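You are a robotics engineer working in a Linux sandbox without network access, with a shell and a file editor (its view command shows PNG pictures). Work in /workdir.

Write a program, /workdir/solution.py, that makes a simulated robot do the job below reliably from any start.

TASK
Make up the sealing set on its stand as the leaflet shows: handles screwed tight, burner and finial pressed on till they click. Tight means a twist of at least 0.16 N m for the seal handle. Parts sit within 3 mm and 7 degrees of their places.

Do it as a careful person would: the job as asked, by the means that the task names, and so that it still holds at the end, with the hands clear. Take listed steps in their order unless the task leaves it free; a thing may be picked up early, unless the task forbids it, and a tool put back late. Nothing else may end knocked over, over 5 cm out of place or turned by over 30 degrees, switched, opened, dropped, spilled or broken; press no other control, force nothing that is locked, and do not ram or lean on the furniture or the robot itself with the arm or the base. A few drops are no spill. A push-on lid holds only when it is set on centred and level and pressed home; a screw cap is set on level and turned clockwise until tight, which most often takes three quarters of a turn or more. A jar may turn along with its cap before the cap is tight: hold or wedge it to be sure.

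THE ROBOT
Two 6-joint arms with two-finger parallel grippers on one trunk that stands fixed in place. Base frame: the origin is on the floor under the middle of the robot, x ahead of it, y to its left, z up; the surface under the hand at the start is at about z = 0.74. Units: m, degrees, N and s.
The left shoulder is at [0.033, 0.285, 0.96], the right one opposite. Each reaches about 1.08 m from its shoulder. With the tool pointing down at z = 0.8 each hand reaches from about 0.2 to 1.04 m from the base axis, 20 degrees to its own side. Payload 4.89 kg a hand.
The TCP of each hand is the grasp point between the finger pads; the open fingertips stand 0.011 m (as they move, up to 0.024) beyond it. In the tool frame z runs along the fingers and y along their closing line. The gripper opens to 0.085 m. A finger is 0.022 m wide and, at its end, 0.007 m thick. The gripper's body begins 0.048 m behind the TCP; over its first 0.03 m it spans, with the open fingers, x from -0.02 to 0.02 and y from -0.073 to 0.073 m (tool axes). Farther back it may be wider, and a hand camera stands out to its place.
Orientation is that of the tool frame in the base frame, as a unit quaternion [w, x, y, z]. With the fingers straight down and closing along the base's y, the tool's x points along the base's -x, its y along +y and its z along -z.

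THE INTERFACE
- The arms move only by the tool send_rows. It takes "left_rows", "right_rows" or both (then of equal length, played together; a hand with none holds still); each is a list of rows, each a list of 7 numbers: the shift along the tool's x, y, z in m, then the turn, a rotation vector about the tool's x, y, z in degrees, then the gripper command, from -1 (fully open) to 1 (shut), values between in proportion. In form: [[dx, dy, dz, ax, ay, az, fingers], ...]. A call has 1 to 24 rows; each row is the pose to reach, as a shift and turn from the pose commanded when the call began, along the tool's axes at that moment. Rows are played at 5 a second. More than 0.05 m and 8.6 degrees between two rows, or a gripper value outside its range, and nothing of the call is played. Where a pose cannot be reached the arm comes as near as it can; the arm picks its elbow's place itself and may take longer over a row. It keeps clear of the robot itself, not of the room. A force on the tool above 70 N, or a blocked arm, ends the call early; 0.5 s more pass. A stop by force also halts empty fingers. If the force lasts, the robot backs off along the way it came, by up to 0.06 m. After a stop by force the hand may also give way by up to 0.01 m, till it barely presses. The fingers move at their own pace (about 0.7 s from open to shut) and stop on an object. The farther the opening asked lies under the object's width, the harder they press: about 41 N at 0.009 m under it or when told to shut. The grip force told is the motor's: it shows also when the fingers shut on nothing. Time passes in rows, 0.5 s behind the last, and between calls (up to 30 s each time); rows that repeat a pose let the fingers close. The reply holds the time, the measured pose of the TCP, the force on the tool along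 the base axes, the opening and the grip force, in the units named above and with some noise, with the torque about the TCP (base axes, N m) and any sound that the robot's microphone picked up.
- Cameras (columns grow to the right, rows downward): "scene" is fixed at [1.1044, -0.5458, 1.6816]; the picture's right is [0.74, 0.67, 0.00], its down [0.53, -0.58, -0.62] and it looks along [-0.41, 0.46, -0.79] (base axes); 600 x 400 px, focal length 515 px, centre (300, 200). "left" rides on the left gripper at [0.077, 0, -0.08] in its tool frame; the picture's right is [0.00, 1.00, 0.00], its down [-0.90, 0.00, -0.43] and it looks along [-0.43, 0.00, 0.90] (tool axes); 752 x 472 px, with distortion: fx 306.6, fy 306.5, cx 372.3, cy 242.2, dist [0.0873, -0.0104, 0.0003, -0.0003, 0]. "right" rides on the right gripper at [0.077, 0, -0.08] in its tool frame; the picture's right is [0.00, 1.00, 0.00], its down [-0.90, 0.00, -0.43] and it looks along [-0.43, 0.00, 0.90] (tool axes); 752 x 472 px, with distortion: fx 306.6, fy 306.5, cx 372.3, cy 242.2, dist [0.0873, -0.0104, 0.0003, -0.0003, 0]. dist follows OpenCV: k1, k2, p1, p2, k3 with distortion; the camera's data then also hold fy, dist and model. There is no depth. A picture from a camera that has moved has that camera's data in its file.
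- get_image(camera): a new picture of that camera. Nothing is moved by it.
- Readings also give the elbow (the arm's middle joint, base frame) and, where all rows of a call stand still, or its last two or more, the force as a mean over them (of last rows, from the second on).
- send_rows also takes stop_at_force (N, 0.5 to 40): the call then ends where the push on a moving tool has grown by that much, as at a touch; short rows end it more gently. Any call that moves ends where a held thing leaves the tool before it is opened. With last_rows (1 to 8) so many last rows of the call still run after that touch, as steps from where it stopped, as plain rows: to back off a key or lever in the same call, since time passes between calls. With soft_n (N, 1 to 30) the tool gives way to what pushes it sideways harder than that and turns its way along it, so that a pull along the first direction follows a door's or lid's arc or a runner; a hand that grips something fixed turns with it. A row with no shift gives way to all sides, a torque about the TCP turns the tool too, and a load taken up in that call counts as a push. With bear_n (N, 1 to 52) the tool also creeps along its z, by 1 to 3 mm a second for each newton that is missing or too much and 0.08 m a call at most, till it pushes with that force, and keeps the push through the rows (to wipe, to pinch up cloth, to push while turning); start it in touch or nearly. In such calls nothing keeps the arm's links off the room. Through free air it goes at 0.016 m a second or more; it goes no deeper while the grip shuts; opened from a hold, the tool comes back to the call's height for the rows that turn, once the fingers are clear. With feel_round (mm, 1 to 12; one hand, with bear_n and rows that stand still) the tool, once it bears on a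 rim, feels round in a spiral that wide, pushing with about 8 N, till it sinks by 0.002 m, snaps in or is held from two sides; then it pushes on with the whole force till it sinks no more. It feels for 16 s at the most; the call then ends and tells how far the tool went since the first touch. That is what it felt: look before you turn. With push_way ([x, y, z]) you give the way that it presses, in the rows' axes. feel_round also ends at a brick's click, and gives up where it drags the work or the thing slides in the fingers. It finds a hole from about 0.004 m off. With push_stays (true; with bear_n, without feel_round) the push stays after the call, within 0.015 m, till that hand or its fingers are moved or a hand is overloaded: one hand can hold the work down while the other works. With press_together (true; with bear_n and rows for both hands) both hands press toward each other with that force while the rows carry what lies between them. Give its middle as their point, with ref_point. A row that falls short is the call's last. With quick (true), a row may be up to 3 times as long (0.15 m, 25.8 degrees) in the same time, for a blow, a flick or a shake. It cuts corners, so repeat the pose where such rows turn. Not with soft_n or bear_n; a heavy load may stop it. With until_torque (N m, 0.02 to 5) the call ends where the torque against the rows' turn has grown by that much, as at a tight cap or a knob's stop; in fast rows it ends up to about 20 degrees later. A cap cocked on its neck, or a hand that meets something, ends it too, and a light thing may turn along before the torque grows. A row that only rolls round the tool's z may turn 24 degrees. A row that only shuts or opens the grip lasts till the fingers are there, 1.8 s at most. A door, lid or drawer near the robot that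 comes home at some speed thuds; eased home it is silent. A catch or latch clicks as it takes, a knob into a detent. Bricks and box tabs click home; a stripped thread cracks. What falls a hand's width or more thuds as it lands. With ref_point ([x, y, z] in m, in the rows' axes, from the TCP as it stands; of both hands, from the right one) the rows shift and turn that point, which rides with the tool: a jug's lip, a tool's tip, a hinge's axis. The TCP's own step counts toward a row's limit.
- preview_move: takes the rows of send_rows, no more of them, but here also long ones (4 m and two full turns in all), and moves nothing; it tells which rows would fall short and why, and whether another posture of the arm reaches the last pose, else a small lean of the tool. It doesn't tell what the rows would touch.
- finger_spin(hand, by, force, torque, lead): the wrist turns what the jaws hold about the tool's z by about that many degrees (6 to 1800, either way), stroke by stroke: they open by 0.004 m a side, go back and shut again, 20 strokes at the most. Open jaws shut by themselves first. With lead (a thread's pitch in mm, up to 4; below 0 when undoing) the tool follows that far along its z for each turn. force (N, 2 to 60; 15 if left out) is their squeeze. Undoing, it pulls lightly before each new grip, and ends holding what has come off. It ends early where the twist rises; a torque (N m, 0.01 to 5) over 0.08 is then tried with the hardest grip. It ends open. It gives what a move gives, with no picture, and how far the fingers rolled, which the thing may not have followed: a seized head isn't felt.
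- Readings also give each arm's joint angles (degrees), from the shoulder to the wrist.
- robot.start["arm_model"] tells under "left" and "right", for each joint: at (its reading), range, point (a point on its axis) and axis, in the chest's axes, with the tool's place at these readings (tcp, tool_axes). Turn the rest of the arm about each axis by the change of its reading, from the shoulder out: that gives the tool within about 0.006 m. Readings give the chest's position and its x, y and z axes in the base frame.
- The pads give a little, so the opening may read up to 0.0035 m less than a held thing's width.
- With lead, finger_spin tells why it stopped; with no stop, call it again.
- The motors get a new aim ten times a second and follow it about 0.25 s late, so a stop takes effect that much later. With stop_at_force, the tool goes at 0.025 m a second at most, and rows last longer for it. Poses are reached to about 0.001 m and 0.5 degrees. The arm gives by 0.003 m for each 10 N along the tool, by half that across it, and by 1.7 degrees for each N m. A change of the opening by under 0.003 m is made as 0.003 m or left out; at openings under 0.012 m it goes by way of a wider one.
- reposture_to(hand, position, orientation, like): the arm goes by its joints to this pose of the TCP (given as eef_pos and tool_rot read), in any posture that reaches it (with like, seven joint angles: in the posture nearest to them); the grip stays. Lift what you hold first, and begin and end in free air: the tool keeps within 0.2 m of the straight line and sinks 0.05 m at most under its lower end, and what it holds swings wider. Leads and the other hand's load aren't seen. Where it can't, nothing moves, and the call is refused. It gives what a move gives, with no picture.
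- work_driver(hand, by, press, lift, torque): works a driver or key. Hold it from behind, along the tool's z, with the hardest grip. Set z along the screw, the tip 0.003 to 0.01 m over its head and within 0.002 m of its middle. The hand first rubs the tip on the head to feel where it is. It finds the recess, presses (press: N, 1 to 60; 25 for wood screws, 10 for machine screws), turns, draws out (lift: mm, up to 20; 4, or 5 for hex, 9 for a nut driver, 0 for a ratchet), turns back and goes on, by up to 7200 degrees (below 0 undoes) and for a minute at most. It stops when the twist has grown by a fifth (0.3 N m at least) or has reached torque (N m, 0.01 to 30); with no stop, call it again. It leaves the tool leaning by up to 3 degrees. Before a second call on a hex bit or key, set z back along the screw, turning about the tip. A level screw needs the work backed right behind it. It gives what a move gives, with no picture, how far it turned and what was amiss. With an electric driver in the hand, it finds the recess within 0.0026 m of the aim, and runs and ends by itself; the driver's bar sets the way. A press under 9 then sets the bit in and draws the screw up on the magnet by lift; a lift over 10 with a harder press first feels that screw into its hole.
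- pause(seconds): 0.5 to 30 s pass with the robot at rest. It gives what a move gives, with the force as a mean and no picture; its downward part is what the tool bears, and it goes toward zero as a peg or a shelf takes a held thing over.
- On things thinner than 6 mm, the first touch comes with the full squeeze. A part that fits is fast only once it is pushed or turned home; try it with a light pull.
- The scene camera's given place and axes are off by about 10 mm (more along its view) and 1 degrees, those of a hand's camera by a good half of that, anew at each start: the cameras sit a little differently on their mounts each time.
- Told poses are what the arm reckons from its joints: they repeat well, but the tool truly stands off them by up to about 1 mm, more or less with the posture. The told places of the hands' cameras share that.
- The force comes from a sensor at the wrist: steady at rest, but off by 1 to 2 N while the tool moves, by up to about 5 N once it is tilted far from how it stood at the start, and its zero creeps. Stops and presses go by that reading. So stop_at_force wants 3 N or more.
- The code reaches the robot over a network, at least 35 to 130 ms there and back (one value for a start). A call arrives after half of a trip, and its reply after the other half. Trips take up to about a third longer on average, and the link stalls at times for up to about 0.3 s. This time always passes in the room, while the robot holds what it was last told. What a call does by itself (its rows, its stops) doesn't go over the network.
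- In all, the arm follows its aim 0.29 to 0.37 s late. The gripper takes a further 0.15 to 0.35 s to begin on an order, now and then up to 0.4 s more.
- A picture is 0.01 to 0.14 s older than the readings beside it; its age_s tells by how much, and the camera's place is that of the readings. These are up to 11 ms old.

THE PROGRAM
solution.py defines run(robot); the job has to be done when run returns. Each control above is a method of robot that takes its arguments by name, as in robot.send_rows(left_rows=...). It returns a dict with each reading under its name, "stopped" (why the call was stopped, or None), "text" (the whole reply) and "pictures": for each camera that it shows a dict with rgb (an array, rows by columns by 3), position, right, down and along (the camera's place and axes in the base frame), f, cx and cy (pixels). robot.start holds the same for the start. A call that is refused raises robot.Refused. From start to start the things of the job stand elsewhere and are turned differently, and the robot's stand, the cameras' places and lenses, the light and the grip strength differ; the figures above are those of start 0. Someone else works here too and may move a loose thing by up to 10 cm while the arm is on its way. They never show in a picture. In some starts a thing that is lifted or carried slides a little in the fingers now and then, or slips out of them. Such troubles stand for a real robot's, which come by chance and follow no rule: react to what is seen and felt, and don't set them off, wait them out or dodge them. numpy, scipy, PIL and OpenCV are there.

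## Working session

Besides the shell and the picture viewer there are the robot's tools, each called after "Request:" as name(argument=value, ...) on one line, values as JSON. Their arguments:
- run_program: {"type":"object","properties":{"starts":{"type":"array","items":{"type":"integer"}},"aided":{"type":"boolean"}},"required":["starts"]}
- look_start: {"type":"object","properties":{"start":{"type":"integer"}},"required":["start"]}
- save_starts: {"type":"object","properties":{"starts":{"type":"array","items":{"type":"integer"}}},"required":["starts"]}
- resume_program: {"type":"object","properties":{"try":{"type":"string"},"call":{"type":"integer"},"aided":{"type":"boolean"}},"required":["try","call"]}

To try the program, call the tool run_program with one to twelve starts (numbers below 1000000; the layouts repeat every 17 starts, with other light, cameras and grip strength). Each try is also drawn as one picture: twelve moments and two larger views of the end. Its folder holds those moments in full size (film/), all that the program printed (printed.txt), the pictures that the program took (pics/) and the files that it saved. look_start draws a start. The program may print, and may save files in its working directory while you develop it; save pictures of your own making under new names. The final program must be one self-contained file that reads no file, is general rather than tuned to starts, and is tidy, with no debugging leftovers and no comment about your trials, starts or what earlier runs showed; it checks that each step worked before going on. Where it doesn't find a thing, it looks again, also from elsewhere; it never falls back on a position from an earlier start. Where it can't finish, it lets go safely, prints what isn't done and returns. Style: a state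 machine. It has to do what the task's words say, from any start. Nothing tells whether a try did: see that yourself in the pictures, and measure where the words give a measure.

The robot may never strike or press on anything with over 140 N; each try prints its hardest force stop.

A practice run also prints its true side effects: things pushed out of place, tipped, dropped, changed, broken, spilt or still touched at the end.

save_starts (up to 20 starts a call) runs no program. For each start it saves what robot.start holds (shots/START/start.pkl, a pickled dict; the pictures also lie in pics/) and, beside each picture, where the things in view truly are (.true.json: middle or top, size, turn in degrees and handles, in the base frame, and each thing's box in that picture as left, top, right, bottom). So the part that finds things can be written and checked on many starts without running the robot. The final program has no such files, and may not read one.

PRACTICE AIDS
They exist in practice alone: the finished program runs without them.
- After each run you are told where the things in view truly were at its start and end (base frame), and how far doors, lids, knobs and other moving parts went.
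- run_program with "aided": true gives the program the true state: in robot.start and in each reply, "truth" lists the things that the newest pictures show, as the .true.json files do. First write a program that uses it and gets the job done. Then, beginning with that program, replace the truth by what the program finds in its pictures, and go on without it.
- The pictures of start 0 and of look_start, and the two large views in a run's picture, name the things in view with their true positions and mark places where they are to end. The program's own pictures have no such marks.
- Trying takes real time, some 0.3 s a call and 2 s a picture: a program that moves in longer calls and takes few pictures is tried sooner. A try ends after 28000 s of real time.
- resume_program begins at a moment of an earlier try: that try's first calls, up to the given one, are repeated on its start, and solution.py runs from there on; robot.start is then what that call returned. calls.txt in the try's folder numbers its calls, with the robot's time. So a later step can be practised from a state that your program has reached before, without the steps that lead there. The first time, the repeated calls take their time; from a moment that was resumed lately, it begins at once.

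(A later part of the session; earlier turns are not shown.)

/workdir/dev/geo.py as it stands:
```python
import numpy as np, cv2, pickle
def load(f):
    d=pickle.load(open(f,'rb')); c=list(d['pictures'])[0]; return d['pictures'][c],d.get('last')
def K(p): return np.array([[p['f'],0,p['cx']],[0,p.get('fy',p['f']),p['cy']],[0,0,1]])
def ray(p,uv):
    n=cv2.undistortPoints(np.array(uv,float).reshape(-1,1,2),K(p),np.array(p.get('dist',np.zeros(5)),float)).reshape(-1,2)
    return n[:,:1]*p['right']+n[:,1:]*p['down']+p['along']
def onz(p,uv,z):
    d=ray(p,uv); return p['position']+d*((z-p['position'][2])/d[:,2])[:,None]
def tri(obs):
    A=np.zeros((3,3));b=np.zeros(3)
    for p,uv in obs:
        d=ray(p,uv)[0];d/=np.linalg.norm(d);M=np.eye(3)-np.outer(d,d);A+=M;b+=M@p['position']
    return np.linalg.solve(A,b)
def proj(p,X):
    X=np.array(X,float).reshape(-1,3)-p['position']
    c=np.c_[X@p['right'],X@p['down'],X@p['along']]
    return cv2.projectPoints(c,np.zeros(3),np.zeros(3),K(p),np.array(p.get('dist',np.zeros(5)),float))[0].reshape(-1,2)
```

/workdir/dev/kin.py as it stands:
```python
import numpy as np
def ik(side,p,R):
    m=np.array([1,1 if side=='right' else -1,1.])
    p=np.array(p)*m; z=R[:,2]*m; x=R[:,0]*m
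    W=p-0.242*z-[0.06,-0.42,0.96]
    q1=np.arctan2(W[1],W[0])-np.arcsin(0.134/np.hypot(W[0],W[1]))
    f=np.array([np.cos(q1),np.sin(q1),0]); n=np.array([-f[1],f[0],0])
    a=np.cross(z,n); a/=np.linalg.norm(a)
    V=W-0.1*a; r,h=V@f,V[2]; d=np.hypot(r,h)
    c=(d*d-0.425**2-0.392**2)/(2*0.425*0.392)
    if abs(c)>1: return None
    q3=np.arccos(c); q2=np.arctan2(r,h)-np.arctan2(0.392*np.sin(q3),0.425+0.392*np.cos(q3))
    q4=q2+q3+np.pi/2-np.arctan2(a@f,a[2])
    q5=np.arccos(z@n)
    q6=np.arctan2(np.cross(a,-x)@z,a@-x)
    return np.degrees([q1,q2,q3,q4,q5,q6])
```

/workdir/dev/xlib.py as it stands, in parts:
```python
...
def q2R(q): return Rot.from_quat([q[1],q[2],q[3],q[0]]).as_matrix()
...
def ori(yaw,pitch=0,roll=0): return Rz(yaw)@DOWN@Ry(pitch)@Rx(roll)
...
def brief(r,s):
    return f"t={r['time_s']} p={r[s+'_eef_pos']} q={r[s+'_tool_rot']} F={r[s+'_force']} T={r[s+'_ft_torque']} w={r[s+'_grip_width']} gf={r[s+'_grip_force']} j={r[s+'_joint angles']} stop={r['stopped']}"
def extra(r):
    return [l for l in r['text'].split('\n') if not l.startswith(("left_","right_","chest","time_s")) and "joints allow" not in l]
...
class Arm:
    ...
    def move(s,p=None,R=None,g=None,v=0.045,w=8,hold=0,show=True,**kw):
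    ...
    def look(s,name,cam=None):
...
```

```bash
cd /workdir
cat > dev/e3.py <<'E'
CAM=np.array([0.077,0,-0.08])
def view(A,name,cam,yaw,pitch=0,roll=0):
    Rm=ori(yaw,pitch,roll); p=np.array(cam)-Rm@CAM
    for k in range(30):
        q=ik(A.side,p,Rm)
        if q is not None and q[2]>15: break
        b=np.array([0.06,-0.42 if A.side=='right' else 0.42,0]); d=(p-b)*[1,1,0]; p=p-0.01*d/np.linalg.norm(d)
    A.move(p,Rm,v=0.06,w=18,hold=1,quick=True,show=False); A.look(name); print(name,np.round(p,3),brief(A.r,A.side),extra(A.r))
def run(robot):
    print('T0',time.strftime('%X'))
    S=[t for t in robot.start['truth'] if 'stand' in t['name']] if isinstance(robot.start['truth'],list) else None
    if S is None: print(robot.start['truth']); return
    print(len(robot.start['truth']))
    sx,sy=S[0]['centre'][:2]
    pickle.dump(robot.start,open('start.pkl','wb'))
    R=Arm(robot,'right'); L=Arm(robot,'left')
    R.move([R.p[0],R.p[1],1.08],show=False)
    view(L,'L0',[sx-0.06,sy+0.30,1.04],0,12)
    view(L,'L1',[sx+0.03,sy+0.42,1.02],-80,5)
    view(L,'L2',[sx+0.08,sy+0.12,1.02],110,5)
    view(L,'L3',[sx,sy-0.03,1.0],90,15)
    view(L,'L4',[sx-0.06,sy,1.0],0,10)
    view(L,'L5',[sx,sy+0.09,1.0],-90,0)
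    L.move([0.45,sy+0.5,1.05],ori(0),v=0.06,w=18,quick=True,show=False)
    view(R,'R0',[sx-0.10,sy-0.25,1.10],0,12)
    view(R,'R1',[sx+0.0,sy-0.42,1.02],80,5)
    view(R,'R2',[sx+0.08,sy-0.14,1.02],-110,5)
    view(R,'R3',[sx,sy+0.03,1.0],-90,15)
    view(R,'R4',[sx-0.06,sy,1.0],0,10)
    view(R,'R5',[sx,sy-0.09,1.0],90,0)
    R.look('S','scene')
    print('T1',time.strftime('%X'))
E
cat dev/xlib.py dev/kin.py dev/e3.py > solution.py
```

```text
(no output)
```

Request:
run_program(starts=[0,1,2,3], aided=true)

```text
start 0: the program ran to its end; ended at 25 s after 27 calls; force stops 0; side effects: none; picture: runs/006_start0/film.png
truly, at the start (base frame, m): sealing stand middle [0.759, -0.035, 0.777], turned -167.0 degrees; seal die middle [0.785, -0.354, 0.769], turned 94.0 degrees; seal ferrule middle [0.72, -0.352, 0.751], turned 88.0 degrees; seal die middle [0.788, -0.294, 0.769], turned 83.0 degrees; seal ferrule middle [0.706, -0.282, 0.751], turned -107.0 degrees; seal die middle [0.79, -0.234, 0.769], turned 91.0 degrees; seal ferrule middle [0.744, -0.246, 0.751], turned -104.0 degrees; spirit lamp middle [0.685, 0.187, 0.769], turned 176.0 degrees; lamp snuffer middle [0.711, 0.305, 0.758], turned 85.0 degrees; ribbon spool middle [0.798, 0.304, 0.753], turned -4.0 degrees; ribbon spool middle [0.778, 0.176, 0.753], turned 85.0 degrees; wax baton middle [0.64, 0.312, 0.79], turned 85.0 degrees; wax baton middle [0.633, 0.229, 0.79], turned 85.0 degrees; wax baton middle [0.629, 0.187, 0.79], turned 85.0 degrees; wax baton middle [0.637, 0.27, 0.79], turned 85.0 degrees; seal handle middle [0.652, -0.349, 0.779], turned 88.0 degrees
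truly, at the end (base frame, m): sealing stand middle [0.759, -0.035, 0.777], turned -167.0 degrees; seal die middle [0.785, -0.354, 0.769], turned 94.0 degrees; seal ferrule middle [0.72, -0.352, 0.751], turned 88.0 degrees; seal die middle [0.788, -0.294, 0.769], turned 83.0 degrees; seal ferrule middle [0.706, -0.282, 0.751], turned -107.0 degrees; seal die middle [0.79, -0.234, 0.769], turned 91.0 degrees; seal ferrule middle [0.744, -0.246, 0.751], turned -104.0 degrees; spirit lamp middle [0.685, 0.187, 0.769], turned 176.0 degrees; lamp snuffer middle [0.711, 0.305, 0.758], turned 85.0 degrees; ribbon spool middle [0.798, 0.304, 0.753], turned -4.0 degrees; ribbon spool middle [0.778, 0.176, 0.753], turned 85.0 degrees; wax baton middle [0.64, 0.312, 0.79], turned 85.0 degrees; wax baton middle [0.633, 0.229, 0.79], turned 85.0 degrees; wax baton middle [0.629, 0.187, 0.79], turned 85.0 degrees; wax baton middle [0.637, 0.27, 0.79], turned 85.0 degrees; seal handle middle [0.652, -0.349, 0.779], turned 88.0 degrees
degrees)']
L3 [ 0.759 -0.011  0.903] t=7.8 p=[0.8094, 0.2108, 0.9337] q=[-0.002, 0.999, -0.011, 0.044] F=[0.4, 0.5, -0.4] T=[-0.06, 0.06, -0.01] w=0.0853 gf=0.0 j=[5.9, 40.0, 0.0, 67.9, 112.8, 90.7, -175.4] stop=None ['left hand out of reach, approached as far as the arm can: row 1 (row 1: joint 6 at its end (1 is at the shoulder); short by 0.043 m and 18.0 degrees)']
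L4 [ 0.761 -0.035  0.908] t=8.8 p=[0.809, 0.2093, 0.9333] q=[-0.002, 0.999, -0.011, 0.044] F=[-0.2, 0.2, -0.4] T=[-0.02, -0.03, -0.02] w=0.0853 gf=0.1 j=[6.0, 40.0, 0.0, 67.8, 112.8, 90.7, -175.3] stop=None ['left hand out of reach, approached as far as the arm can: row 1 (row 1: joint 6 at its end (1 is at the shoulder); short by 0.024 m and 18.0 degrees)']
L5 [ 0.759 -0.022  0.92 ] t=10.9 p=[0.7577, -0.0219, 0.9193] q=[0.001, 0.709, 0.705, 0.003] F=[0.2, 0.5, 0.3] T=[-0.04, 0.03, -0.02] w=0.0853 gf=0.1 j=[23.1, 50.6, 0.0, 49.5, 100.3, 90.2, -67.3] stop=None []
R0 [ 0.718 -0.285  1.006] t=15.4 p=[0.718, -0.2844, 1.0055] q=[-0.105, -0.001, 0.994, 0.0] F=[0.3, -0.5, -0.1] T=[0.09, 0.05, -0.02] w=0.0853 gf=0.1 j=[0.1, 31.7, 0.0, 66.9, 86.5, 90.0, 0.0] stop=None []
R1 [ 0.771 -0.386  0.934] t=17.3 p=[0.7713, -0.3863, 0.9334] q=[-0.035, -0.642, 0.765, -0.028] F=[0.0, -0.5, 0.4] T=[0.08, 0.02, -0.01] w=0.0853 gf=0.1 j=[-6.3, 34.0, 0.0, 76.4, 110.0, 95.2, -86.3] stop=None []
R2 [ 0.815 -0.241  0.934] t=19.2 p=[0.7955, -0.3029, 0.9338] q=[0.005, 0.998, -0.049, 0.044] F=[0.3, -0.1, 0.2] T=[0.03, 0.03, 0.0] w=0.0853 gf=0.0 j=[-1.1, 35.5, 0.0, 75.5, 115.9, 90.7, -175.5] stop=None ['right hand out of reach, approached as far as the arm can: row 6 (row 6: joint 6 at its end (1 is at the shoulder); short by 0.004 m and 8.0 degrees)']
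R3 [ 0.759 -0.059  0.903] t=20.2 p=[0.7951, -0.299, 0.9337] q=[0.005, 0.998, -0.046, 0.044] F=[0.2, 0.1, -0.5] T=[0.0, 0.0, 0.01] w=0.0853 gf=0.1 j=[-0.8, 35.4, 0.0, 75.5, 116.0, 90.7, -175.6] stop=None ['right hand out of reach, approached as far as the arm can: row 1 (row 1: joint 6 at its end (1 is at the shoulder); short by 0.037 m and 16.0 degrees)']
R4 [ 0.761 -0.035  0.908] t=23.1 p=[0.7618, -0.0343, 0.9074] q=[-0.087, -0.001, 0.996, -0.001] F=[0.2, -0.5, 0.0] T=[0.09, 0.05, -0.02] w=0.0853 gf=0.0 j=[18.2, 53.2, 0.0, 44.5, 88.1, 87.0, 17.9] stop=None []
R5 [ 0.759 -0.048  0.92 ] t=25.2 p=[0.76, -0.0479, 0.9197] q=[0.001, -0.706, 0.708, 0.0] F=[-0.1, 0.2, -0.3] T=[-0.02, -0.02, 0.01] w=0.0853 gf=0.1 j=[18.3, 45.1, 0.0, 59.4, 104.7, 90.0, -71.5] stop=None []
T1 12:14:21

start 1: the program ran to its end; ended at 26 s after 27 calls; force stops 0; side effects: none; picture: runs/006_start1/film.png
truly, at the start (base frame, m): sealing stand middle [0.677, -0.092, 0.777], turned 0.0 degrees; seal die middle [0.744, -0.428, 0.769], turned 97.0 degrees; seal ferrule middle [0.678, -0.429, 0.751], turned 91.0 degrees; seal die middle [0.743, -0.368, 0.769], turned 86.0 degrees; seal ferrule middle [0.677, -0.369, 0.751], turned 91.0 degrees; seal die middle [0.742, -0.308, 0.769], turned 94.0 degrees; seal ferrule middle [0.676, -0.309, 0.751], turned 91.0 degrees; spirit lamp middle [0.663, 0.102, 0.769], turned 93.0 degrees; lamp snuffer middle [0.642, 0.227, 0.758], turned 91.0 degrees; ribbon spool middle [0.721, 0.176, 0.753], turned 91.0 degrees; ribbon spool middle [0.734, 0.303, 0.748], turned 25.0 degrees; wax baton middle [0.571, 0.227, 0.79], turned 91.0 degrees; wax baton middle [0.573, 0.143, 0.79], turned 91.0 degrees; wax baton middle [0.574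, 0.101, 0.79], turned 91.0 degrees; wax baton middle [0.572, 0.185, 0.79], turned 91.0 degrees; seal handle middle [0.61, -0.431, 0.779], turned 91.0 degrees
truly, at the end (base frame, m): sealing stand middle [0.677, -0.092, 0.777], turned 0.0 degrees; seal die middle [0.744, -0.428, 0.769], turned 97.0 degrees; seal ferrule middle [0.678, -0.429, 0.751], turned 91.0 degrees; seal die middle [0.743, -0.368, 0.769], turned 86.0 degrees; seal ferrule middle [0.677, -0.369, 0.751], turned 91.0 degrees; seal die middle [0.742, -0.308, 0.769], turned 94.0 degrees; seal ferrule middle [0.676, -0.309, 0.751], turned 91.0 degrees; spirit lamp middle [0.663, 0.102, 0.769], turned 93.0 degrees; lamp snuffer middle [0.642, 0.227, 0.758], turned 91.0 degrees; ribbon spool middle [0.721, 0.176, 0.753], turned 91.0 degrees; ribbon spool middle [0.734, 0.303, 0.748], turned 25.0 degrees; wax baton middle [0.571, 0.227, 0.79], turned 91.0 degrees; wax baton middle [0.573, 0.143, 0.79], turned 91.0 degrees; wax baton middle [0.574, 0.101, 0.79], turned 91.0 degrees; wax baton middle [0.572, 0.185, 0.79], turned 91.0 degrees; seal handle middle [0.61, -0.431, 0.779], turned 91.0 degrees
and 12.0 degrees)']
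L3 [ 0.677 -0.068  0.903] t=8.3 p=[0.7268, 0.151, 0.9334] q=[0.0, 0.997, -0.06, 0.044] F=[0.5, 0.3, 0.3] T=[-0.04, 0.09, 0.01] w=0.0851 gf=0.0 j=[11.5, 32.1, 0.0, 81.1, 118.2, 90.7, -175.5] stop=None ['left hand out of reach, approached as far as the arm can: row 1 (row 1: joint 6 at its end (1 is at the shoulder); short by 0.042 m and 17.0 degrees)']
L4 [ 0.679 -0.092  0.908] t=9.3 p=[0.7267, 0.1478, 0.9332] q=[0.0, 0.997, -0.06, 0.044] F=[-0.2, 0.3, 0.2] T=[-0.02, 0.0, 0.02] w=0.0851 gf=0.1 j=[11.7, 32.3, 0.0, 80.8, 118.1, 90.7, -175.2] stop=None ['left hand out of reach, approached as far as the arm can: row 1 (row 1: joint 6 at its end (1 is at the shoulder); short by 0.022 m and 17.0 degrees)']
L5 [ 0.677 -0.079  0.92 ] t=11.5 p=[0.6757, -0.0789, 0.9196] q=[0.001, 0.708, 0.706, 0.001] F=[-0.2, 0.0, 0.1] T=[0.01, 0.0, 0.01] w=0.0851 gf=0.1 j=[29.3, 45.2, 0.0, 59.4, 104.6, 90.1, -60.8] stop=None []
R0 [ 0.636 -0.342  1.006] t=15.8 p=[0.6355, -0.3419, 1.0056] q=[-0.105, 0.0, 0.995, -0.001] F=[-0.6, 0.0, 0.7] T=[0.02, -0.12, -0.02] w=0.0851 gf=0.0 j=[-5.1, 19.1, 0.0, 85.5, 92.7, 91.2, -5.0] stop=None []
R1 [ 0.689 -0.443  0.934] t=17.9 p=[0.689, -0.4431, 0.9332] q=[-0.032, -0.642, 0.766, -0.028] F=[0.1, 0.0, -0.4] T=[-0.01, 0.01, -0.04] w=0.0851 gf=0.1 j=[-12.5, 23.3, 0.0, 93.5, 117.1, 94.9, -92.4] stop=None []
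R2 [ 0.733 -0.298  0.934] t=19.9 p=[0.7126, -0.3658, 0.9335] q=[0.007, 0.994, -0.099, 0.042] F=[0.5, -0.8, -0.7] T=[0.12, 0.05, -0.02] w=0.0851 gf=0.0 j=[-6.8, 24.2, 0.0, 93.4, 122.4, 90.7, -175.5] stop=None ['right hand out of reach, approached as far as the arm can: row 6 (row 6: joint 6 at its end (1 is at the shoulder); short by 0.011 m and 14.0 degrees)']
R3 [ 0.677 -0.116  0.903] t=20.9 p=[0.7119, -0.3621, 0.9335] q=[0.007, 0.994, -0.1, 0.042] F=[0.7, -1.2, -0.6] T=[0.15, 0.06, 0.01] w=0.0851 gf=0.0 j=[-6.5, 24.1, 0.0, 93.5, 122.4, 90.7, -175.0] stop=None ['right hand out of reach, approached as far as the arm can: row 1 (row 1: joint 6 at its end (1 is at the shoulder); short by 0.039 m and 17.0 degrees)']
R4 [ 0.679 -0.092  0.908] t=23.9 p=[0.6775, -0.0925, 0.9072] q=[-0.084, -0.002, 0.996, 0.0] F=[-0.5, -0.3, 0.7] T=[0.07, -0.1, 0.0] w=0.0851 gf=0.0 j=[16.0, 37.2, 0.0, 73.2, 101.1, 87.4, 15.6] stop=None []
R5 [ 0.677 -0.105  0.92 ] t=26.1 p=[0.6762, -0.1056, 0.9194] q=[0.0, 0.71, -0.705, 0.0] F=[0.0, 0.0, -0.4] T=[0.01, -0.03, -0.01] w=0.0851 gf=0.1 j=[15.9, 31.4, 0.0, 82.9, 114.3, 90.0, -74.5] stop=None []
T1 12:14:22

start 2: the program ran to its end; ended at 26 s after 27 calls; force stops 0; side effects: none; picture: runs/006_start2/film.png
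truly, at the start (base frame, m): sealing stand middle [0.723, -0.044, 0.777], turned 73.0 degrees; seal die middle [0.718, -0.375, 0.769], turned 83.0 degrees; seal ferrule middle [0.654, -0.36, 0.751], turned 77.0 degrees; seal die middle [0.731, -0.317, 0.769], turned 72.0 degrees; seal ferrule middle [0.646, -0.293, 0.751], turned -13.0 degrees; seal die middle [0.745, -0.258, 0.769], turned 80.0 degrees; seal ferrule middle [0.68, -0.243, 0.751], turned 77.0 degrees; spirit lamp middle [0.738, 0.157, 0.769], turned -43.0 degrees; lamp snuffer middle [0.778, 0.285, 0.758], turned 77.0 degrees; ribbon spool middle [0.843, 0.216, 0.753], turned 77.0 degrees; ribbon spool middle [0.827, 0.149, 0.753], turned 77.0 degrees; wax baton middle [0.709, 0.302, 0.79], turned 77.0 degrees; wax baton middle [0.691, 0.22, 0.79], turned 77.0 degrees; wax baton middle [0.681, 0.179, 0.79], turned 77.0 degrees; wax baton middle [0.7, 0.261, 0.79], turned 77.0 degrees; seal handle middle [0.587, -0.345, 0.779], turned 77.0 degrees
truly, at the end (base frame, m): sealing stand middle [0.723, -0.044, 0.777], turned 73.0 degrees; seal die middle [0.718, -0.375, 0.769], turned 83.0 degrees; seal ferrule middle [0.654, -0.36, 0.751], turned 77.0 degrees; seal die middle [0.731, -0.317, 0.769], turned 72.0 degrees; seal ferrule middle [0.646, -0.293, 0.751], turned -13.0 degrees; seal die middle [0.745, -0.258, 0.769], turned 80.0 degrees; seal ferrule middle [0.68, -0.243, 0.751], turned 77.0 degrees; spirit lamp middle [0.738, 0.157, 0.769], turned -43.0 degrees; lamp snuffer middle [0.778, 0.285, 0.758], turned 77.0 degrees; ribbon spool middle [0.843, 0.216, 0.753], turned 77.0 degrees; ribbon spool middle [0.827, 0.149, 0.753], turned 77.0 degrees; wax baton middle [0.709, 0.302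, 0.79], turned 77.0 degrees; wax baton middle [0.691, 0.22, 0.79], turned 77.0 degrees; wax baton middle [0.681, 0.179, 0.79], turned 77.0 degrees; wax baton middle [0.7, 0.261, 0.79], turned 77.0 degrees; seal handle middle [0.587, -0.345, 0.779], turned 77.0 degrees
nd 17.0 degrees)']
L3 [ 0.723 -0.02   0.903] t=8.1 p=[0.7727, 0.2026, 0.9338] q=[0.0, 0.999, -0.02, 0.044] F=[0.3, 0.3, 0.1] T=[-0.04, 0.05, -0.01] w=0.0851 gf=0.1 j=[6.8, 35.4, 0.0, 75.6, 116.1, 90.5, -175.5] stop=None ['left hand out of reach, approached as far as the arm can: row 1 (row 1: joint 6 at its end (1 is at the shoulder); short by 0.043 m and 17.0 degrees)']
L4 [ 0.725 -0.044  0.908] t=9.1 p=[0.7719, 0.1998, 0.9338] q=[0.0, 0.999, -0.02, 0.044] F=[0.2, 0.7, 0.0] T=[-0.08, 0.04, 0.0] w=0.0851 gf=0.1 j=[7.0, 35.4, 0.0, 75.6, 116.1, 90.5, -175.3] stop=None ['left hand out of reach, approached as far as the arm can: row 1 (row 1: joint 6 at its end (1 is at the shoulder); short by 0.023 m and 18.0 degrees)']
L5 [ 0.723 -0.031  0.92 ] t=11.2 p=[0.7224, -0.0305, 0.9183] q=[-0.002, 0.706, 0.708, 0.004] F=[-0.1, 0.8, 0.1] T=[-0.1, -0.01, 0.0] w=0.0851 gf=0.0 j=[24.8, 46.7, 0.0, 56.8, 103.4, 90.5, -65.1] stop=None []
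R0 [ 0.682 -0.294  1.006] t=15.8 p=[0.682, -0.2937, 1.0055] q=[-0.105, -0.001, 0.994, 0.001] F=[0.4, -0.4, 0.2] T=[0.08, 0.09, -0.01] w=0.0851 gf=0.1 j=[-0.7, 26.4, 0.0, 75.0, 89.3, 90.1, -0.8] stop=None []
R1 [ 0.735 -0.395  0.934] t=17.7 p=[0.7353, -0.395, 0.9337] q=[-0.032, -0.641, 0.767, -0.028] F=[0.0, 0.2, 0.1] T=[-0.02, 0.02, 0.02] w=0.0851 gf=0.0 j=[-7.5, 29.2, 0.0, 84.3, 113.3, 94.9, -87.4] stop=None []
R2 [ 0.779 -0.25   0.934] t=19.7 p=[0.7598, -0.3133, 0.9334] q=[0.004, 0.997, -0.058, 0.043] F=[0.4, 0.0, -0.3] T=[-0.01, 0.09, -0.01] w=0.0851 gf=0.1 j=[-2.0, 30.7, 0.0, 83.3, 118.9, 90.6, -175.5] stop=None ['right hand out of reach, approached as far as the arm can: row 6 (row 6: joint 6 at its end (1 is at the shoulder); short by 0.006 m and 9.0 degrees)']
R3 [ 0.723 -0.068  0.903] t=20.7 p=[0.7592, -0.3098, 0.9337] q=[0.003, 0.998, -0.054, 0.044] F=[0.3, -0.1, 0.2] T=[0.01, 0.07, 0.0] w=0.0851 gf=0.0 j=[-1.8, 30.7, 0.0, 83.3, 119.0, 90.5, -175.6] stop=None ['right hand out of reach, approached as far as the arm can: row 1 (row 1: joint 6 at its end (1 is at the shoulder); short by 0.038 m and 16.0 degrees)']
R4 [ 0.725 -0.044  0.908] t=23.6 p=[0.7262, -0.0436, 0.9072] q=[-0.087, 0.001, 0.996, -0.003] F=[0.2, -0.3, 0.3] T=[0.03, 0.02, -0.02] w=0.0851 gf=0.1 j=[18.4, 47.0, 0.0, 56.0, 93.4, 87.1, 18.4] stop=None []
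R5 [ 0.723 -0.057  0.92 ] t=25.9 p=[0.7242, -0.0564, 0.9188] q=[0.0, -0.707, 0.708, -0.002] F=[0.2, 0.6, -0.3] T=[-0.1, 0.03, 0.02] w=0.0851 gf=0.1 j=[18.6, 40.0, 0.0, 68.6, 108.7, 90.2, -71.3] stop=None []
T1 12:14:19

start 3: the program ran to its end; ended at 28 s after 27 calls; force stops 0; side effects: none; picture: runs/006_start3/film.png
truly, at the start (base frame, m): sealing stand middle [0.75, -0.046, 0.777], turned 75.0 degrees; seal die middle [0.722, -0.369, 0.769], turned 82.0 degrees; seal ferrule middle [0.658, -0.353, 0.751], turned 76.0 degrees; seal die middle [0.736, -0.311, 0.769], turned 71.0 degrees; seal ferrule middle [0.672, -0.27, 0.751], turned -7.0 degrees; seal die middle [0.759, -0.267, 0.769], turned 36.0 degrees; seal ferrule middle [0.704, -0.223, 0.751], turned 144.0 degrees; spirit lamp middle [0.763, 0.158, 0.769], turned 77.0 degrees; lamp snuffer middle [0.79, 0.275, 0.758], turned 77.0 degrees; ribbon spool middle [0.845, 0.262, 0.753], turned -21.0 degrees; ribbon spool middle [0.839, 0.138, 0.753], turned 77.0 degrees; wax baton middle [0.721, 0.291, 0.79], turned 77.0 degrees; wax baton middle [0.702, 0.21, 0.79], turned 77.0 degrees; wax baton middle [0.693, 0.169, 0.79], turned 77.0 degrees; wax baton middle [0.711, 0.25, 0.79], turned 77.0 degrees; seal handle middle [0.592, -0.337, 0.779], turned 76.0 degrees
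truly, at the end (base frame, m): sealing stand middle [0.75, -0.046, 0.777], turned 75.0 degrees; seal die middle [0.722, -0.369, 0.769], turned 82.0 degrees; seal ferrule middle [0.658, -0.353, 0.751], turned 76.0 degrees; seal die middle [0.736, -0.311, 0.769], turned 71.0 degrees; seal ferrule middle [0.672, -0.27, 0.751], turned -7.0 degrees; seal die middle [0.759, -0.267, 0.769], turned 36.0 degrees; seal ferrule middle [0.704, -0.223, 0.751], turned 144.0 degrees; spirit lamp middle [0.763, 0.158, 0.769], turned 77.0 degrees; lamp snuffer middle [0.79, 0.275, 0.758], turned 77.0 degrees; ribbon spool middle [0.845, 0.262, 0.753], turned -21.0 degrees; ribbon spool middle [0.839, 0.138, 0.753], turned 77.0 degrees; wax baton middle [0.721, 0.291, 0.79], turned 77.0 degrees; wax baton middle [0.702, 0.21, 0.79], turned 77.0 degrees; wax baton middle [0.693, 0.169, 0.79], turned 77.0 degrees; wax baton middle [0.711, 0.25, 0.79], turned 77.0 degrees; seal handle middle [0.592, -0.337, 0.779], turned 76.0 degrees
17.0 degrees)']
L3 [ 0.75  -0.022  0.903] t=8.8 p=[0.7999, 0.202, 0.9334] q=[-0.001, 0.999, -0.017, 0.045] F=[0.6, 0.6, -0.5] T=[-0.08, 0.08, 0.0] w=0.085 gf=0.1 j=[6.6, 39.0, 0.0, 69.5, 113.6, 90.6, -175.4] stop=None ['left hand out of reach, approached as far as the arm can: row 1 (row 1: joint 6 at its end (1 is at the shoulder); short by 0.043 m and 17.0 degrees)']
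L4 [ 0.752 -0.046  0.908] t=9.8 p=[0.7991, 0.1988, 0.9333] q=[-0.001, 0.999, -0.017, 0.045] F=[0.5, 0.7, 0.3] T=[-0.1, 0.09, 0.0] w=0.085 gf=0.1 j=[6.8, 39.0, 0.0, 69.5, 113.6, 90.6, -175.2] stop=None ['left hand out of reach, approached as far as the arm can: row 1 (row 1: joint 6 at its end (1 is at the shoulder); short by 0.023 m and 18.0 degrees)']
L5 [ 0.75  -0.033  0.92 ] t=12.1 p=[0.7492, -0.0332, 0.9201] q=[-0.004, 0.708, 0.706, 0.0] F=[0.6, 0.3, -0.4] T=[-0.03, 0.1, 0.0] w=0.085 gf=0.0 j=[24.0, 50.8, 0.0, 49.0, 99.4, 90.1, -66.2] stop=None []
R0 [ 0.709 -0.296  1.006] t=17.7 p=[0.7091, -0.296, 1.0056] q=[-0.105, -0.001, 0.995, -0.001] F=[-1.3, 0.9, -0.7] T=[-0.13, -0.17, 0.02] w=0.085 gf=0.0 j=[-0.8, 30.1, 0.0, 69.4, 87.5, 90.3, -0.8] stop=None []
R1 [ 0.762 -0.397  0.934] t=19.7 p=[0.7624, -0.3973, 0.9334] q=[-0.033, -0.643, 0.765, -0.028] F=[-1.1, 1.4, 0.0] T=[-0.2, -0.16, 0.03] w=0.085 gf=0.1 j=[-7.4, 32.7, 0.0, 78.6, 111.1, 95.0, -87.5] stop=None []
R2 [ 0.806 -0.252  0.934] t=21.8 p=[0.7867, -0.3158, 0.9338] q=[0.005, 0.997, -0.059, 0.043] F=[-0.6, 0.2, 0.3] T=[-0.03, -0.08, 0.0] w=0.085 gf=0.1 j=[-2.2, 34.0, 0.0, 77.8, 116.9, 90.7, -175.4] stop=None ['right hand out of reach, approached as far as the arm can: row 6 (row 6: joint 6 at its end (1 is at the shoulder); short by 0.007 m and 9.0 degrees)']
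R3 [ 0.75  -0.07   0.903] t=22.8 p=[0.7863, -0.3119, 0.9337] q=[0.005, 0.997, -0.06, 0.044] F=[-0.9, 0.5, 0.8] T=[-0.07, -0.13, 0.0] w=0.085 gf=0.0 j=[-1.8, 34.0, 0.0, 77.9, 116.9, 90.7, -175.0] stop=None ['right hand out of reach, approached as far as the arm can: row 1 (row 1: joint 6 at its end (1 is at the shoulder); short by 0.039 m and 16.0 degrees)']
R4 [ 0.752 -0.046  0.908] t=25.9 p=[0.7507, -0.0466, 0.9082] q=[-0.085, -0.003, 0.996, 0.001] F=[-0.5, 0.7, -1.2] T=[-0.08, -0.06, 0.0] w=0.085 gf=0.1 j=[17.6, 50.1, 0.0, 50.2, 91.0, 87.1, 17.0] stop=None []
R5 [ 0.75  -0.059  0.92 ] t=28.1 p=[0.7487, -0.0596, 0.9204] q=[-0.002, 0.708, -0.706, -0.001] F=[-1.0, 0.7, -0.1] T=[-0.09, -0.14, 0.0] w=0.085 gf=0.0 j=[17.6, 42.8, 0.0, 63.5, 106.4, 89.9, -72.5] stop=None []
T1 12:14:20
```

```bash
cd /workdir
python3 - <<'E'
import sys; sys.path.insert(0,'dev')
from geo import *
def ortho(p,c,yaw,z,sx,sy,res):
    u,v=np.meshgrid(np.arange(-sx,sx,res)+res/2,np.arange(sy,-sy,-res)-res/2)
    a=np.radians(yaw); X=np.c_[(c[0]+u*np.cos(a)-v*np.sin(a)).ravel(),(c[1]+u*np.sin(a)+v*np.cos(a)).ravel(),np.full(u.size,z)]
    m=proj(p,X).reshape(*u.shape,2).astype(np.float32)
    return cv2.remap(p['rgb'][:,:,::-1],m[...,0],m[...,1],cv2.INTER_CUBIC)
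ims=[ortho(load(f'runs/006_start1/{n}.pkl')[0],(0.677,-0.092),0,0.77,0.15,0.1,0.0004) for n in ['R4','R5','L5','R0']]
cv2.imwrite('dev/img/t.png',np.vstack([np.hstack(ims[:2]),np.hstack(ims[2:])]))
E
```

```text
(no output)
```

View /workdir/dev/img/t.png

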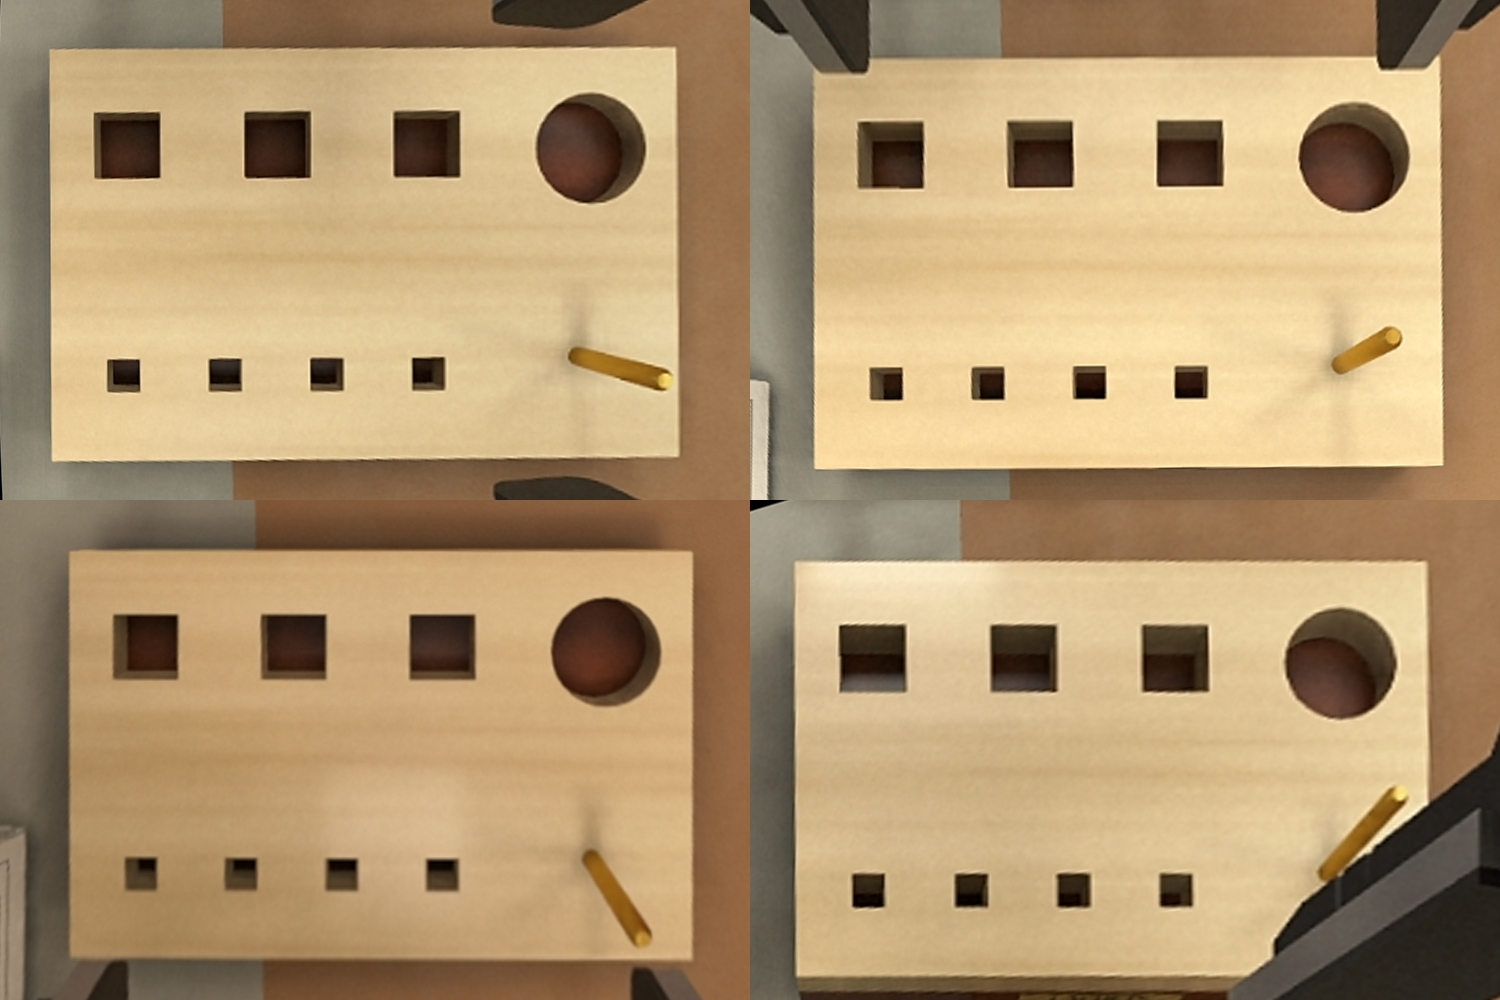

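```bash
cd /workdir; python3 - <<'E'
import sys,glob; sys.path.insert(0,'dev')
from geo import *; from xlib import q2R
np.set_printoptions(precision=4,suppress=True,linewidth=200)
for s in (0,1,2):
  for side in ('left','right'):
    o=[]
    for f in sorted(glob.glob(f'runs/006_start{s}/{side[0].upper()}?.pkl')):
        p,l=load(f); R=q2R(l[side+'_tool_rot'])
        o.append(np.r_[R.T@(p['position']-l[side+'_eef_pos']),R.T@p['right'],R.T@p['along']])
    o=np.array(o); print(s,side,np.median(o,0),o.std(0)[:3])
o=[]
for f in glob.glob('shots/*/start.pkl'):
    d=pickle.load(open(f,'rb'))
    for side in ('left','right'):
        m=d['arm_model'][side]; R=np.array(m['tool_axes']).T; p=d['pictures'][side]
        o.append(np.r_[R.T@(p['position']-d[side+'_eef_pos']),R.T@p['right'],R.T@p['along'],np.array(m['tcp'])+d['chest position']-np.array(d[side+'_eef_pos'])])
o=np.array(o); print(o[:6]); print(o.mean(0),o.std(0),sep='\n')
E
```

```text
0 left [ 0.077   0.0006 -0.0781 -0.0016  1.      0.     -0.431  -0.0005  0.9023] [0.0001 0.0002 0.0002]
0 right [ 0.0772 -0.0007 -0.0796 -0.0019  1.     -0.0002 -0.4296 -0.0007  0.903 ] [0.0002 0.0002 0.0001]
1 left [ 0.0771  0.0005 -0.0783  0.0001  1.     -0.0001 -0.4302  0.      0.9027] [0.0001 0.0001 0.0002]
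1 right [ 0.0773 -0.0005 -0.0797  0.0004  1.      0.0005 -0.43   -0.0003  0.9028] [0.0002 0.0001 0.0002]
2 left [ 0.0771  0.0004 -0.0784 -0.0011  1.     -0.0002 -0.4299 -0.0006  0.9029] [0.0001 0.0001 0.0001]
2 right [ 0.0773 -0.0005 -0.0796 -0.0014  1.     -0.0004 -0.4304 -0.0003  0.9027] [0.0002 0.0003 0.0002]
[[ 0.0771  0.0003 -0.0786 -0.0007  1.      0.0009 -0.4293 -0.0012  0.9032  0.     -0.0002  0.0003]
 [ 0.0774 -0.0007 -0.0796 -0.0003  1.      0.0011 -0.4295 -0.0013  0.9031  0.      0.      0.0002]
 [ 0.0771  0.0008 -0.0783  0.0012  1.      0.0011 -0.4297 -0.0005  0.903  -0.0003  0.0002  0.    ]
 [ 0.0772 -0.0006 -0.0798  0.001   1.      0.0009 -0.4295 -0.0004  0.903  -0.0002  0.      0.    ]
 [ 0.0771  0.0005 -0.078   0.0006  1.      0.0007 -0.4307 -0.0004  0.9025  0.0001  0.     -0.0001]
 [ 0.077  -0.0005 -0.0797  0.0006  1.      0.0005 -0.4307 -0.0002  0.9025  0.0003  0.      0.0001]]
[ 0.0772 -0.     -0.0789  0.      1.      0.0001 -0.4301 -0.0001  0.9028  0.      0.     -0.    ]
[0.0002 0.0006 0.0007 0.0009 0.     0.0008 0.0008 0.0008 0.0004 0.0001 0.0002 0.0001]
```

```bash
mkdir -p /workdir/src; cd /workdir; cat > dev/standfit.py <<'E'
import sys,glob; sys.path.insert(0,'dev')
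from geo import *
from scipy.spatial.transform import Rotation as Rot
from scipy.optimize import least_squares
np.set_printoptions(precision=2,suppress=True,linewidth=200)
G0=dict(L=130,W=85,sx0=-98,sx1=-36,sx2=26,sy=44,sh=13.6,wx=94,wy=44,wr=22.5,bx0=-99,bx1=-57,bx2=-15,bx3=27,by=-50,bh=6.6)
def model(g):
    P=[];N=[]
    def sq(cx,cy,hx,hy,n,sg):
        t=np.linspace(-.7,.7,n) if sg>0 else np.linspace(-.95,.95,n)
        for s in (-1,1):
            P.append(np.c_[cx+t*hx,cy+s*hy+0*t]);N.append(np.tile([0,s*sg],(n,1)))
            P.append(np.c_[cx+s*hx+0*t,cy+t*hy]);N.append(np.tile([s*sg,0],(n,1)))
    sq(0,0,g['L'],g['W'],30,-1)
    for i in range(3): sq(g['sx%d'%i],g['sy'],g['sh'],g['sh'],8,1)
    for i in range(4): sq(g['bx%d'%i],g['by'],g['bh'],g['bh'],4,1)
    a=np.linspace(0,2*np.pi,48,endpoint=False);c=np.c_[np.cos(a),np.sin(a)]
    P.append(c*g['wr']+[g['wx'],g['wy']]);N.append(c)
    P=np.vstack(P)/1000;N=np.vstack(N)
    return np.c_[P,0*P[:,0]],np.c_[N,0*P[:,0]]
def cam(p,d):
    R=np.c_[p['right'],p['down'],p['along']]; u,_,vt=np.linalg.svd(R); R=u@vt
    return R@Rot.from_rotvec(d[3:],degrees=True).as_matrix(),p['position']+R@d[:3]/1000
def pj(p,R,c,X,intr=(0,0,0,0)):
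    Y=(X-c)@R; x=Y[:,0]/Y[:,2];y=Y[:,1]/Y[:,2];r2=x*x+y*y;k1,k2,p1,p2,_=p['dist'];k1+=intr[3];k=1+k1*r2+k2*r2*r2
    return np.c_[(p['f']+intr[0])*(x*k+2*p1*x*y+p2*(r2+2*x*x))+p['cx']+intr[1],(p['fy']+intr[0])*(y*k+p1*(r2+2*y*y)+2*p2*x*y)+p['cy']+intr[2]]
def search(p,uv,n,L):
    g=p.setdefault('g',cv2.cvtColor(p['rgb'],cv2.COLOR_RGB2GRAY).astype(np.float32))
    t=np.arange(-L-1,L+1.01,.25); tg=np.c_[-n[:,1],n[:,0]]
    pr=0
    for o in (-1,0,1):
        m=(uv[:,None]+t[None,:,None]*n[:,None]+o*tg[:,None]).astype(np.float32); pr=pr+cv2.remap(g,m[...,0],m[...,1],cv2.INTER_CUBIC)/3
    d=pr[:,4:]-pr[:,:-4]; tt=t[2:-2]
    i=np.clip(np.argmax(d*np.exp(-.5*(tt/L)**2),1),1,len(tt)-2);k=np.arange(len(i))
    for _ in range(2): i=np.clip(i+(d[k,i+1]>d[k,i])-1*(d[k,i-1]>d[k,i]),1,len(tt)-2)
    a,b,c=d[k,i-1],d[k,i],d[k,i+1]
    off=tt[i]+.25*np.clip(.5*(a-c)/np.minimum(a-2*b+c,-1e-6),-1,1)
    ok=(b>8)&(uv[:,0]>8)&(uv[:,0]<744)&(uv[:,1]>8)&(uv[:,1]<464)&((uv[:,1]<280)|(np.abs(uv[:,0]-372)<100))
    return uv+off[:,None]*n,ok
def place(P,s):
    return P@Rot.from_euler('z',s[3],degrees=True).as_matrix().T+s[:3]/1000
def pnp(p,s,g):
    P,N=model(g); d=np.zeros(6)
    for L in (14,10,6,3,2,1.5):
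        R,c=cam(p,d); uv=pj(p,R,c,place(P,s)); T=np.cross(N,[0,0,1]); t=pj(p,R,c,place(P+1e-4*T,s))-uv; t/=np.linalg.norm(t,axis=1)[:,None]
        n=np.c_[-t[:,1],t[:,0]]; n*=np.sign(((pj(p,R,c,place(P+1e-4*N,s))-uv)*n).sum(1))[:,None]
        q,ok=search(p,uv,n,L)
        f=lambda d:np.r_[((pj(p,*cam(p,d),place(P,s))-q)*n).sum(1)[ok],d*(.3 if L>5 else .001)]
        r=least_squares(f,d,loss='cauchy',f_scale=max(L/4,.3)); d=r.x
    return d,(q,n,ok),np.median(np.abs(r.fun)),ok.sum()
if __name__=='__main__':
    S={0:(759,-35,762,-167),1:(677,-92,762,0),2:(723,-44,762,73),3:(750,-46,762,75)}
    V=[]
    for s in S:
        for n in ['L0','L2','L5','R0','R2','R4','R5']:
            p,l=load(f'runs/006_start{s}/{n}.pkl'); d,o,e,k=pnp(p,np.array(S[s],float),G0)
            print(s,n,d,round(e,2),k)
            if e<.35 and k>200: V.append((s,n,p,d,o))
    keys=[k for k in G0 if k not in('L','W')]
    def f(x):
        g=dict(G0,**dict(zip(keys,x))); g['W']=x[len(keys)]; P,N=model(g); b=x[len(keys)+1]; intr=x[len(keys)+2:len(keys)+6]; D=x[len(keys)+6:].reshape(-1,6)
        return np.concatenate([(((pj(p,*cam(p,D[i]),place(P,np.array(S[s],float)),intr)-q)*n).sum(1)+b)[ok] for i,(s,_,p,_,(q,n,ok)) in enumerate(V)])
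    r=least_squares(f,np.r_[[G0[k] for k in keys],85,0,0,0,0,0,np.ravel([v[3] for v in V])],loss='cauchy',f_scale=.2,max_nfev=15,x_scale='jac')
    print(dict(zip(keys+['W','bias','df','dcx','dcy','dk1'],r.x.round(3).tolist())),np.median(np.abs(r.fun)))
    for v,d in zip(V,r.x[len(keys)+6:].reshape(-1,6)): print(v[0],v[1],d)
E
time python3 dev/standfit.py
```

```text
0 L0 [ -3.94  -2.18 -10.18   0.01   0.5   -0.71] 0.1 71
0 L2 [  2.99   0.91 -13.84   0.18  -1.33  -0.59] 0.15 141
0 L5 [-2.99  0.99 -7.69  0.49  0.31 -0.57] 0.32 300
0 R0 [-3.63  3.59 13.86  0.24  1.35 -0.46] 0.25 177
0 R2 [ 1.11 -3.58 12.51 -0.66 -0.43 -1.08] 0.15 86
0 R4 [ 0.54  0.71  8.11 -0.26  0.21 -0.62] 0.36 314
0 R5 [-0.68  3.45  8.39  0.36  0.46 -0.79] 0.34 309
1 L0 [ 4.98 -3.2   1.84 -0.03 -1.49 -0.44] 0.11 127
1 L2 [ 1.61 -8.6  -4.76 -1.02 -0.54 -0.6 ] 0.19 133
1 L5 [-0.51 -3.76 -3.78  0.2  -0.24 -0.55] 0.27 306
1 R0 [ 6.83  5.13 -5.01  0.12 -1.07 -0.31] 0.14 202
1 R2 [-1.36 -1.85  2.74 -0.73  0.1   0.02] 0.09 44
1 R4 [-1.06  1.1   1.27 -0.25  0.53  0.02] 0.35 320
1 R5 [-0.2  -0.79  0.86 -0.53  0.21  0.06] 0.33 306
2 L0 [ 3.1  -3.45  7.41 -1.05 -1.59 -1.15] 0.21 118
2 L2 [ 4.53  7.82 -3.55 -0.66 -1.52 -0.46] 0.17 114
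2 L5 [ 2.59  1.74  0.4  -1.12 -1.03 -0.46] 0.31 304
2 R0 [-3.11  7.02  5.14  0.72 -0.81 -0.32] 0.22 193
2 R2 [-6.32  5.02  9.21  1.13  0.76  0.34] 0.13 84
2 R4 [-5.17  0.32 13.    0.23  0.2  -0.21] 0.32 302
2 R5 [-7.32 -1.57 13.07  0.03  0.85 -0.05] 0.31 303
3 L0 [ -3.89 -10.44  18.34   0.55  -1.27  -2.51] 0.2 111
3 L2 [ -5.17 -10.75  21.12  -0.91   1.83   0.24] 0.06 51
3 L5 [-3.96 -2.2  10.48  0.85 -0.63 -1.53] 0.28 307
3 R0 [ 3.62 10.24 -2.31  0.66 -0.22 -0.42] 0.21 217
3 R2 [  3.74   9.49 -11.75   1.81   0.26  -0.1 ] 0.15 94
3 R4 [ 5.8   3.06 -4.23  0.07 -0.51 -0.6 ] 0.27 305
3 R5 [ 3.87  0.01 -5.2  -0.21 -0.01 -0.43] 0.24 311
{'sx0': -97.972, 'sx1': -36.014, 'sx2': 26.044, 'sy': 45.078, 'sh': 13.505, 'wx': 94.046, 'wy': 43.119, 'wr': 22.624, 'bx0': -100.012, 'bx1': -57.995, 'bx2': -15.963, 'bx3': 26.027, 'by': -49.887, 'bh': 6.603, 'W': 85.131, 'bias': 0.079, 'df': -2.045, 'dcx': -0.168, 'dcy': -0.851, 'dk1': -0.001} 0.10004333926592869
0 L5 [-0.9   1.39 -6.08  0.74 -0.1  -0.36]
0 R5 [-2.73  2.    9.7   0.18  0.73 -0.37]
1 L5 [-0.79 -4.97 -2.34  0.11 -0.32 -0.13]
1 R0 [ 1.4   0.1   3.41 -0.09  0.03  0.25]
1 R5 [ 1.37  0.42  2.51 -0.15 -0.11  0.27]
2 L5 [ 1.38  2.49  1.79 -0.88 -0.88  0.01]
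2 R4 [-5.59 -0.68 14.5   0.22  0.16  0.31]
2 R5 [-5.55 -1.75 14.27  0.22  0.41  0.35]
3 L5 [-6.13 -2.68 11.91  0.87 -0.26 -1.15]
3 R0 [ 5.29  3.97 -2.08  0.   -0.56 -0.13]
3 R4 [ 5.53  1.78 -2.68 -0.01 -0.58 -0.12]
3 R5 [ 5.88 -0.   -3.81 -0.01 -0.47 -0.07]
real	0m3.945s
user	0m5.273s
sys	0m0.127s
```

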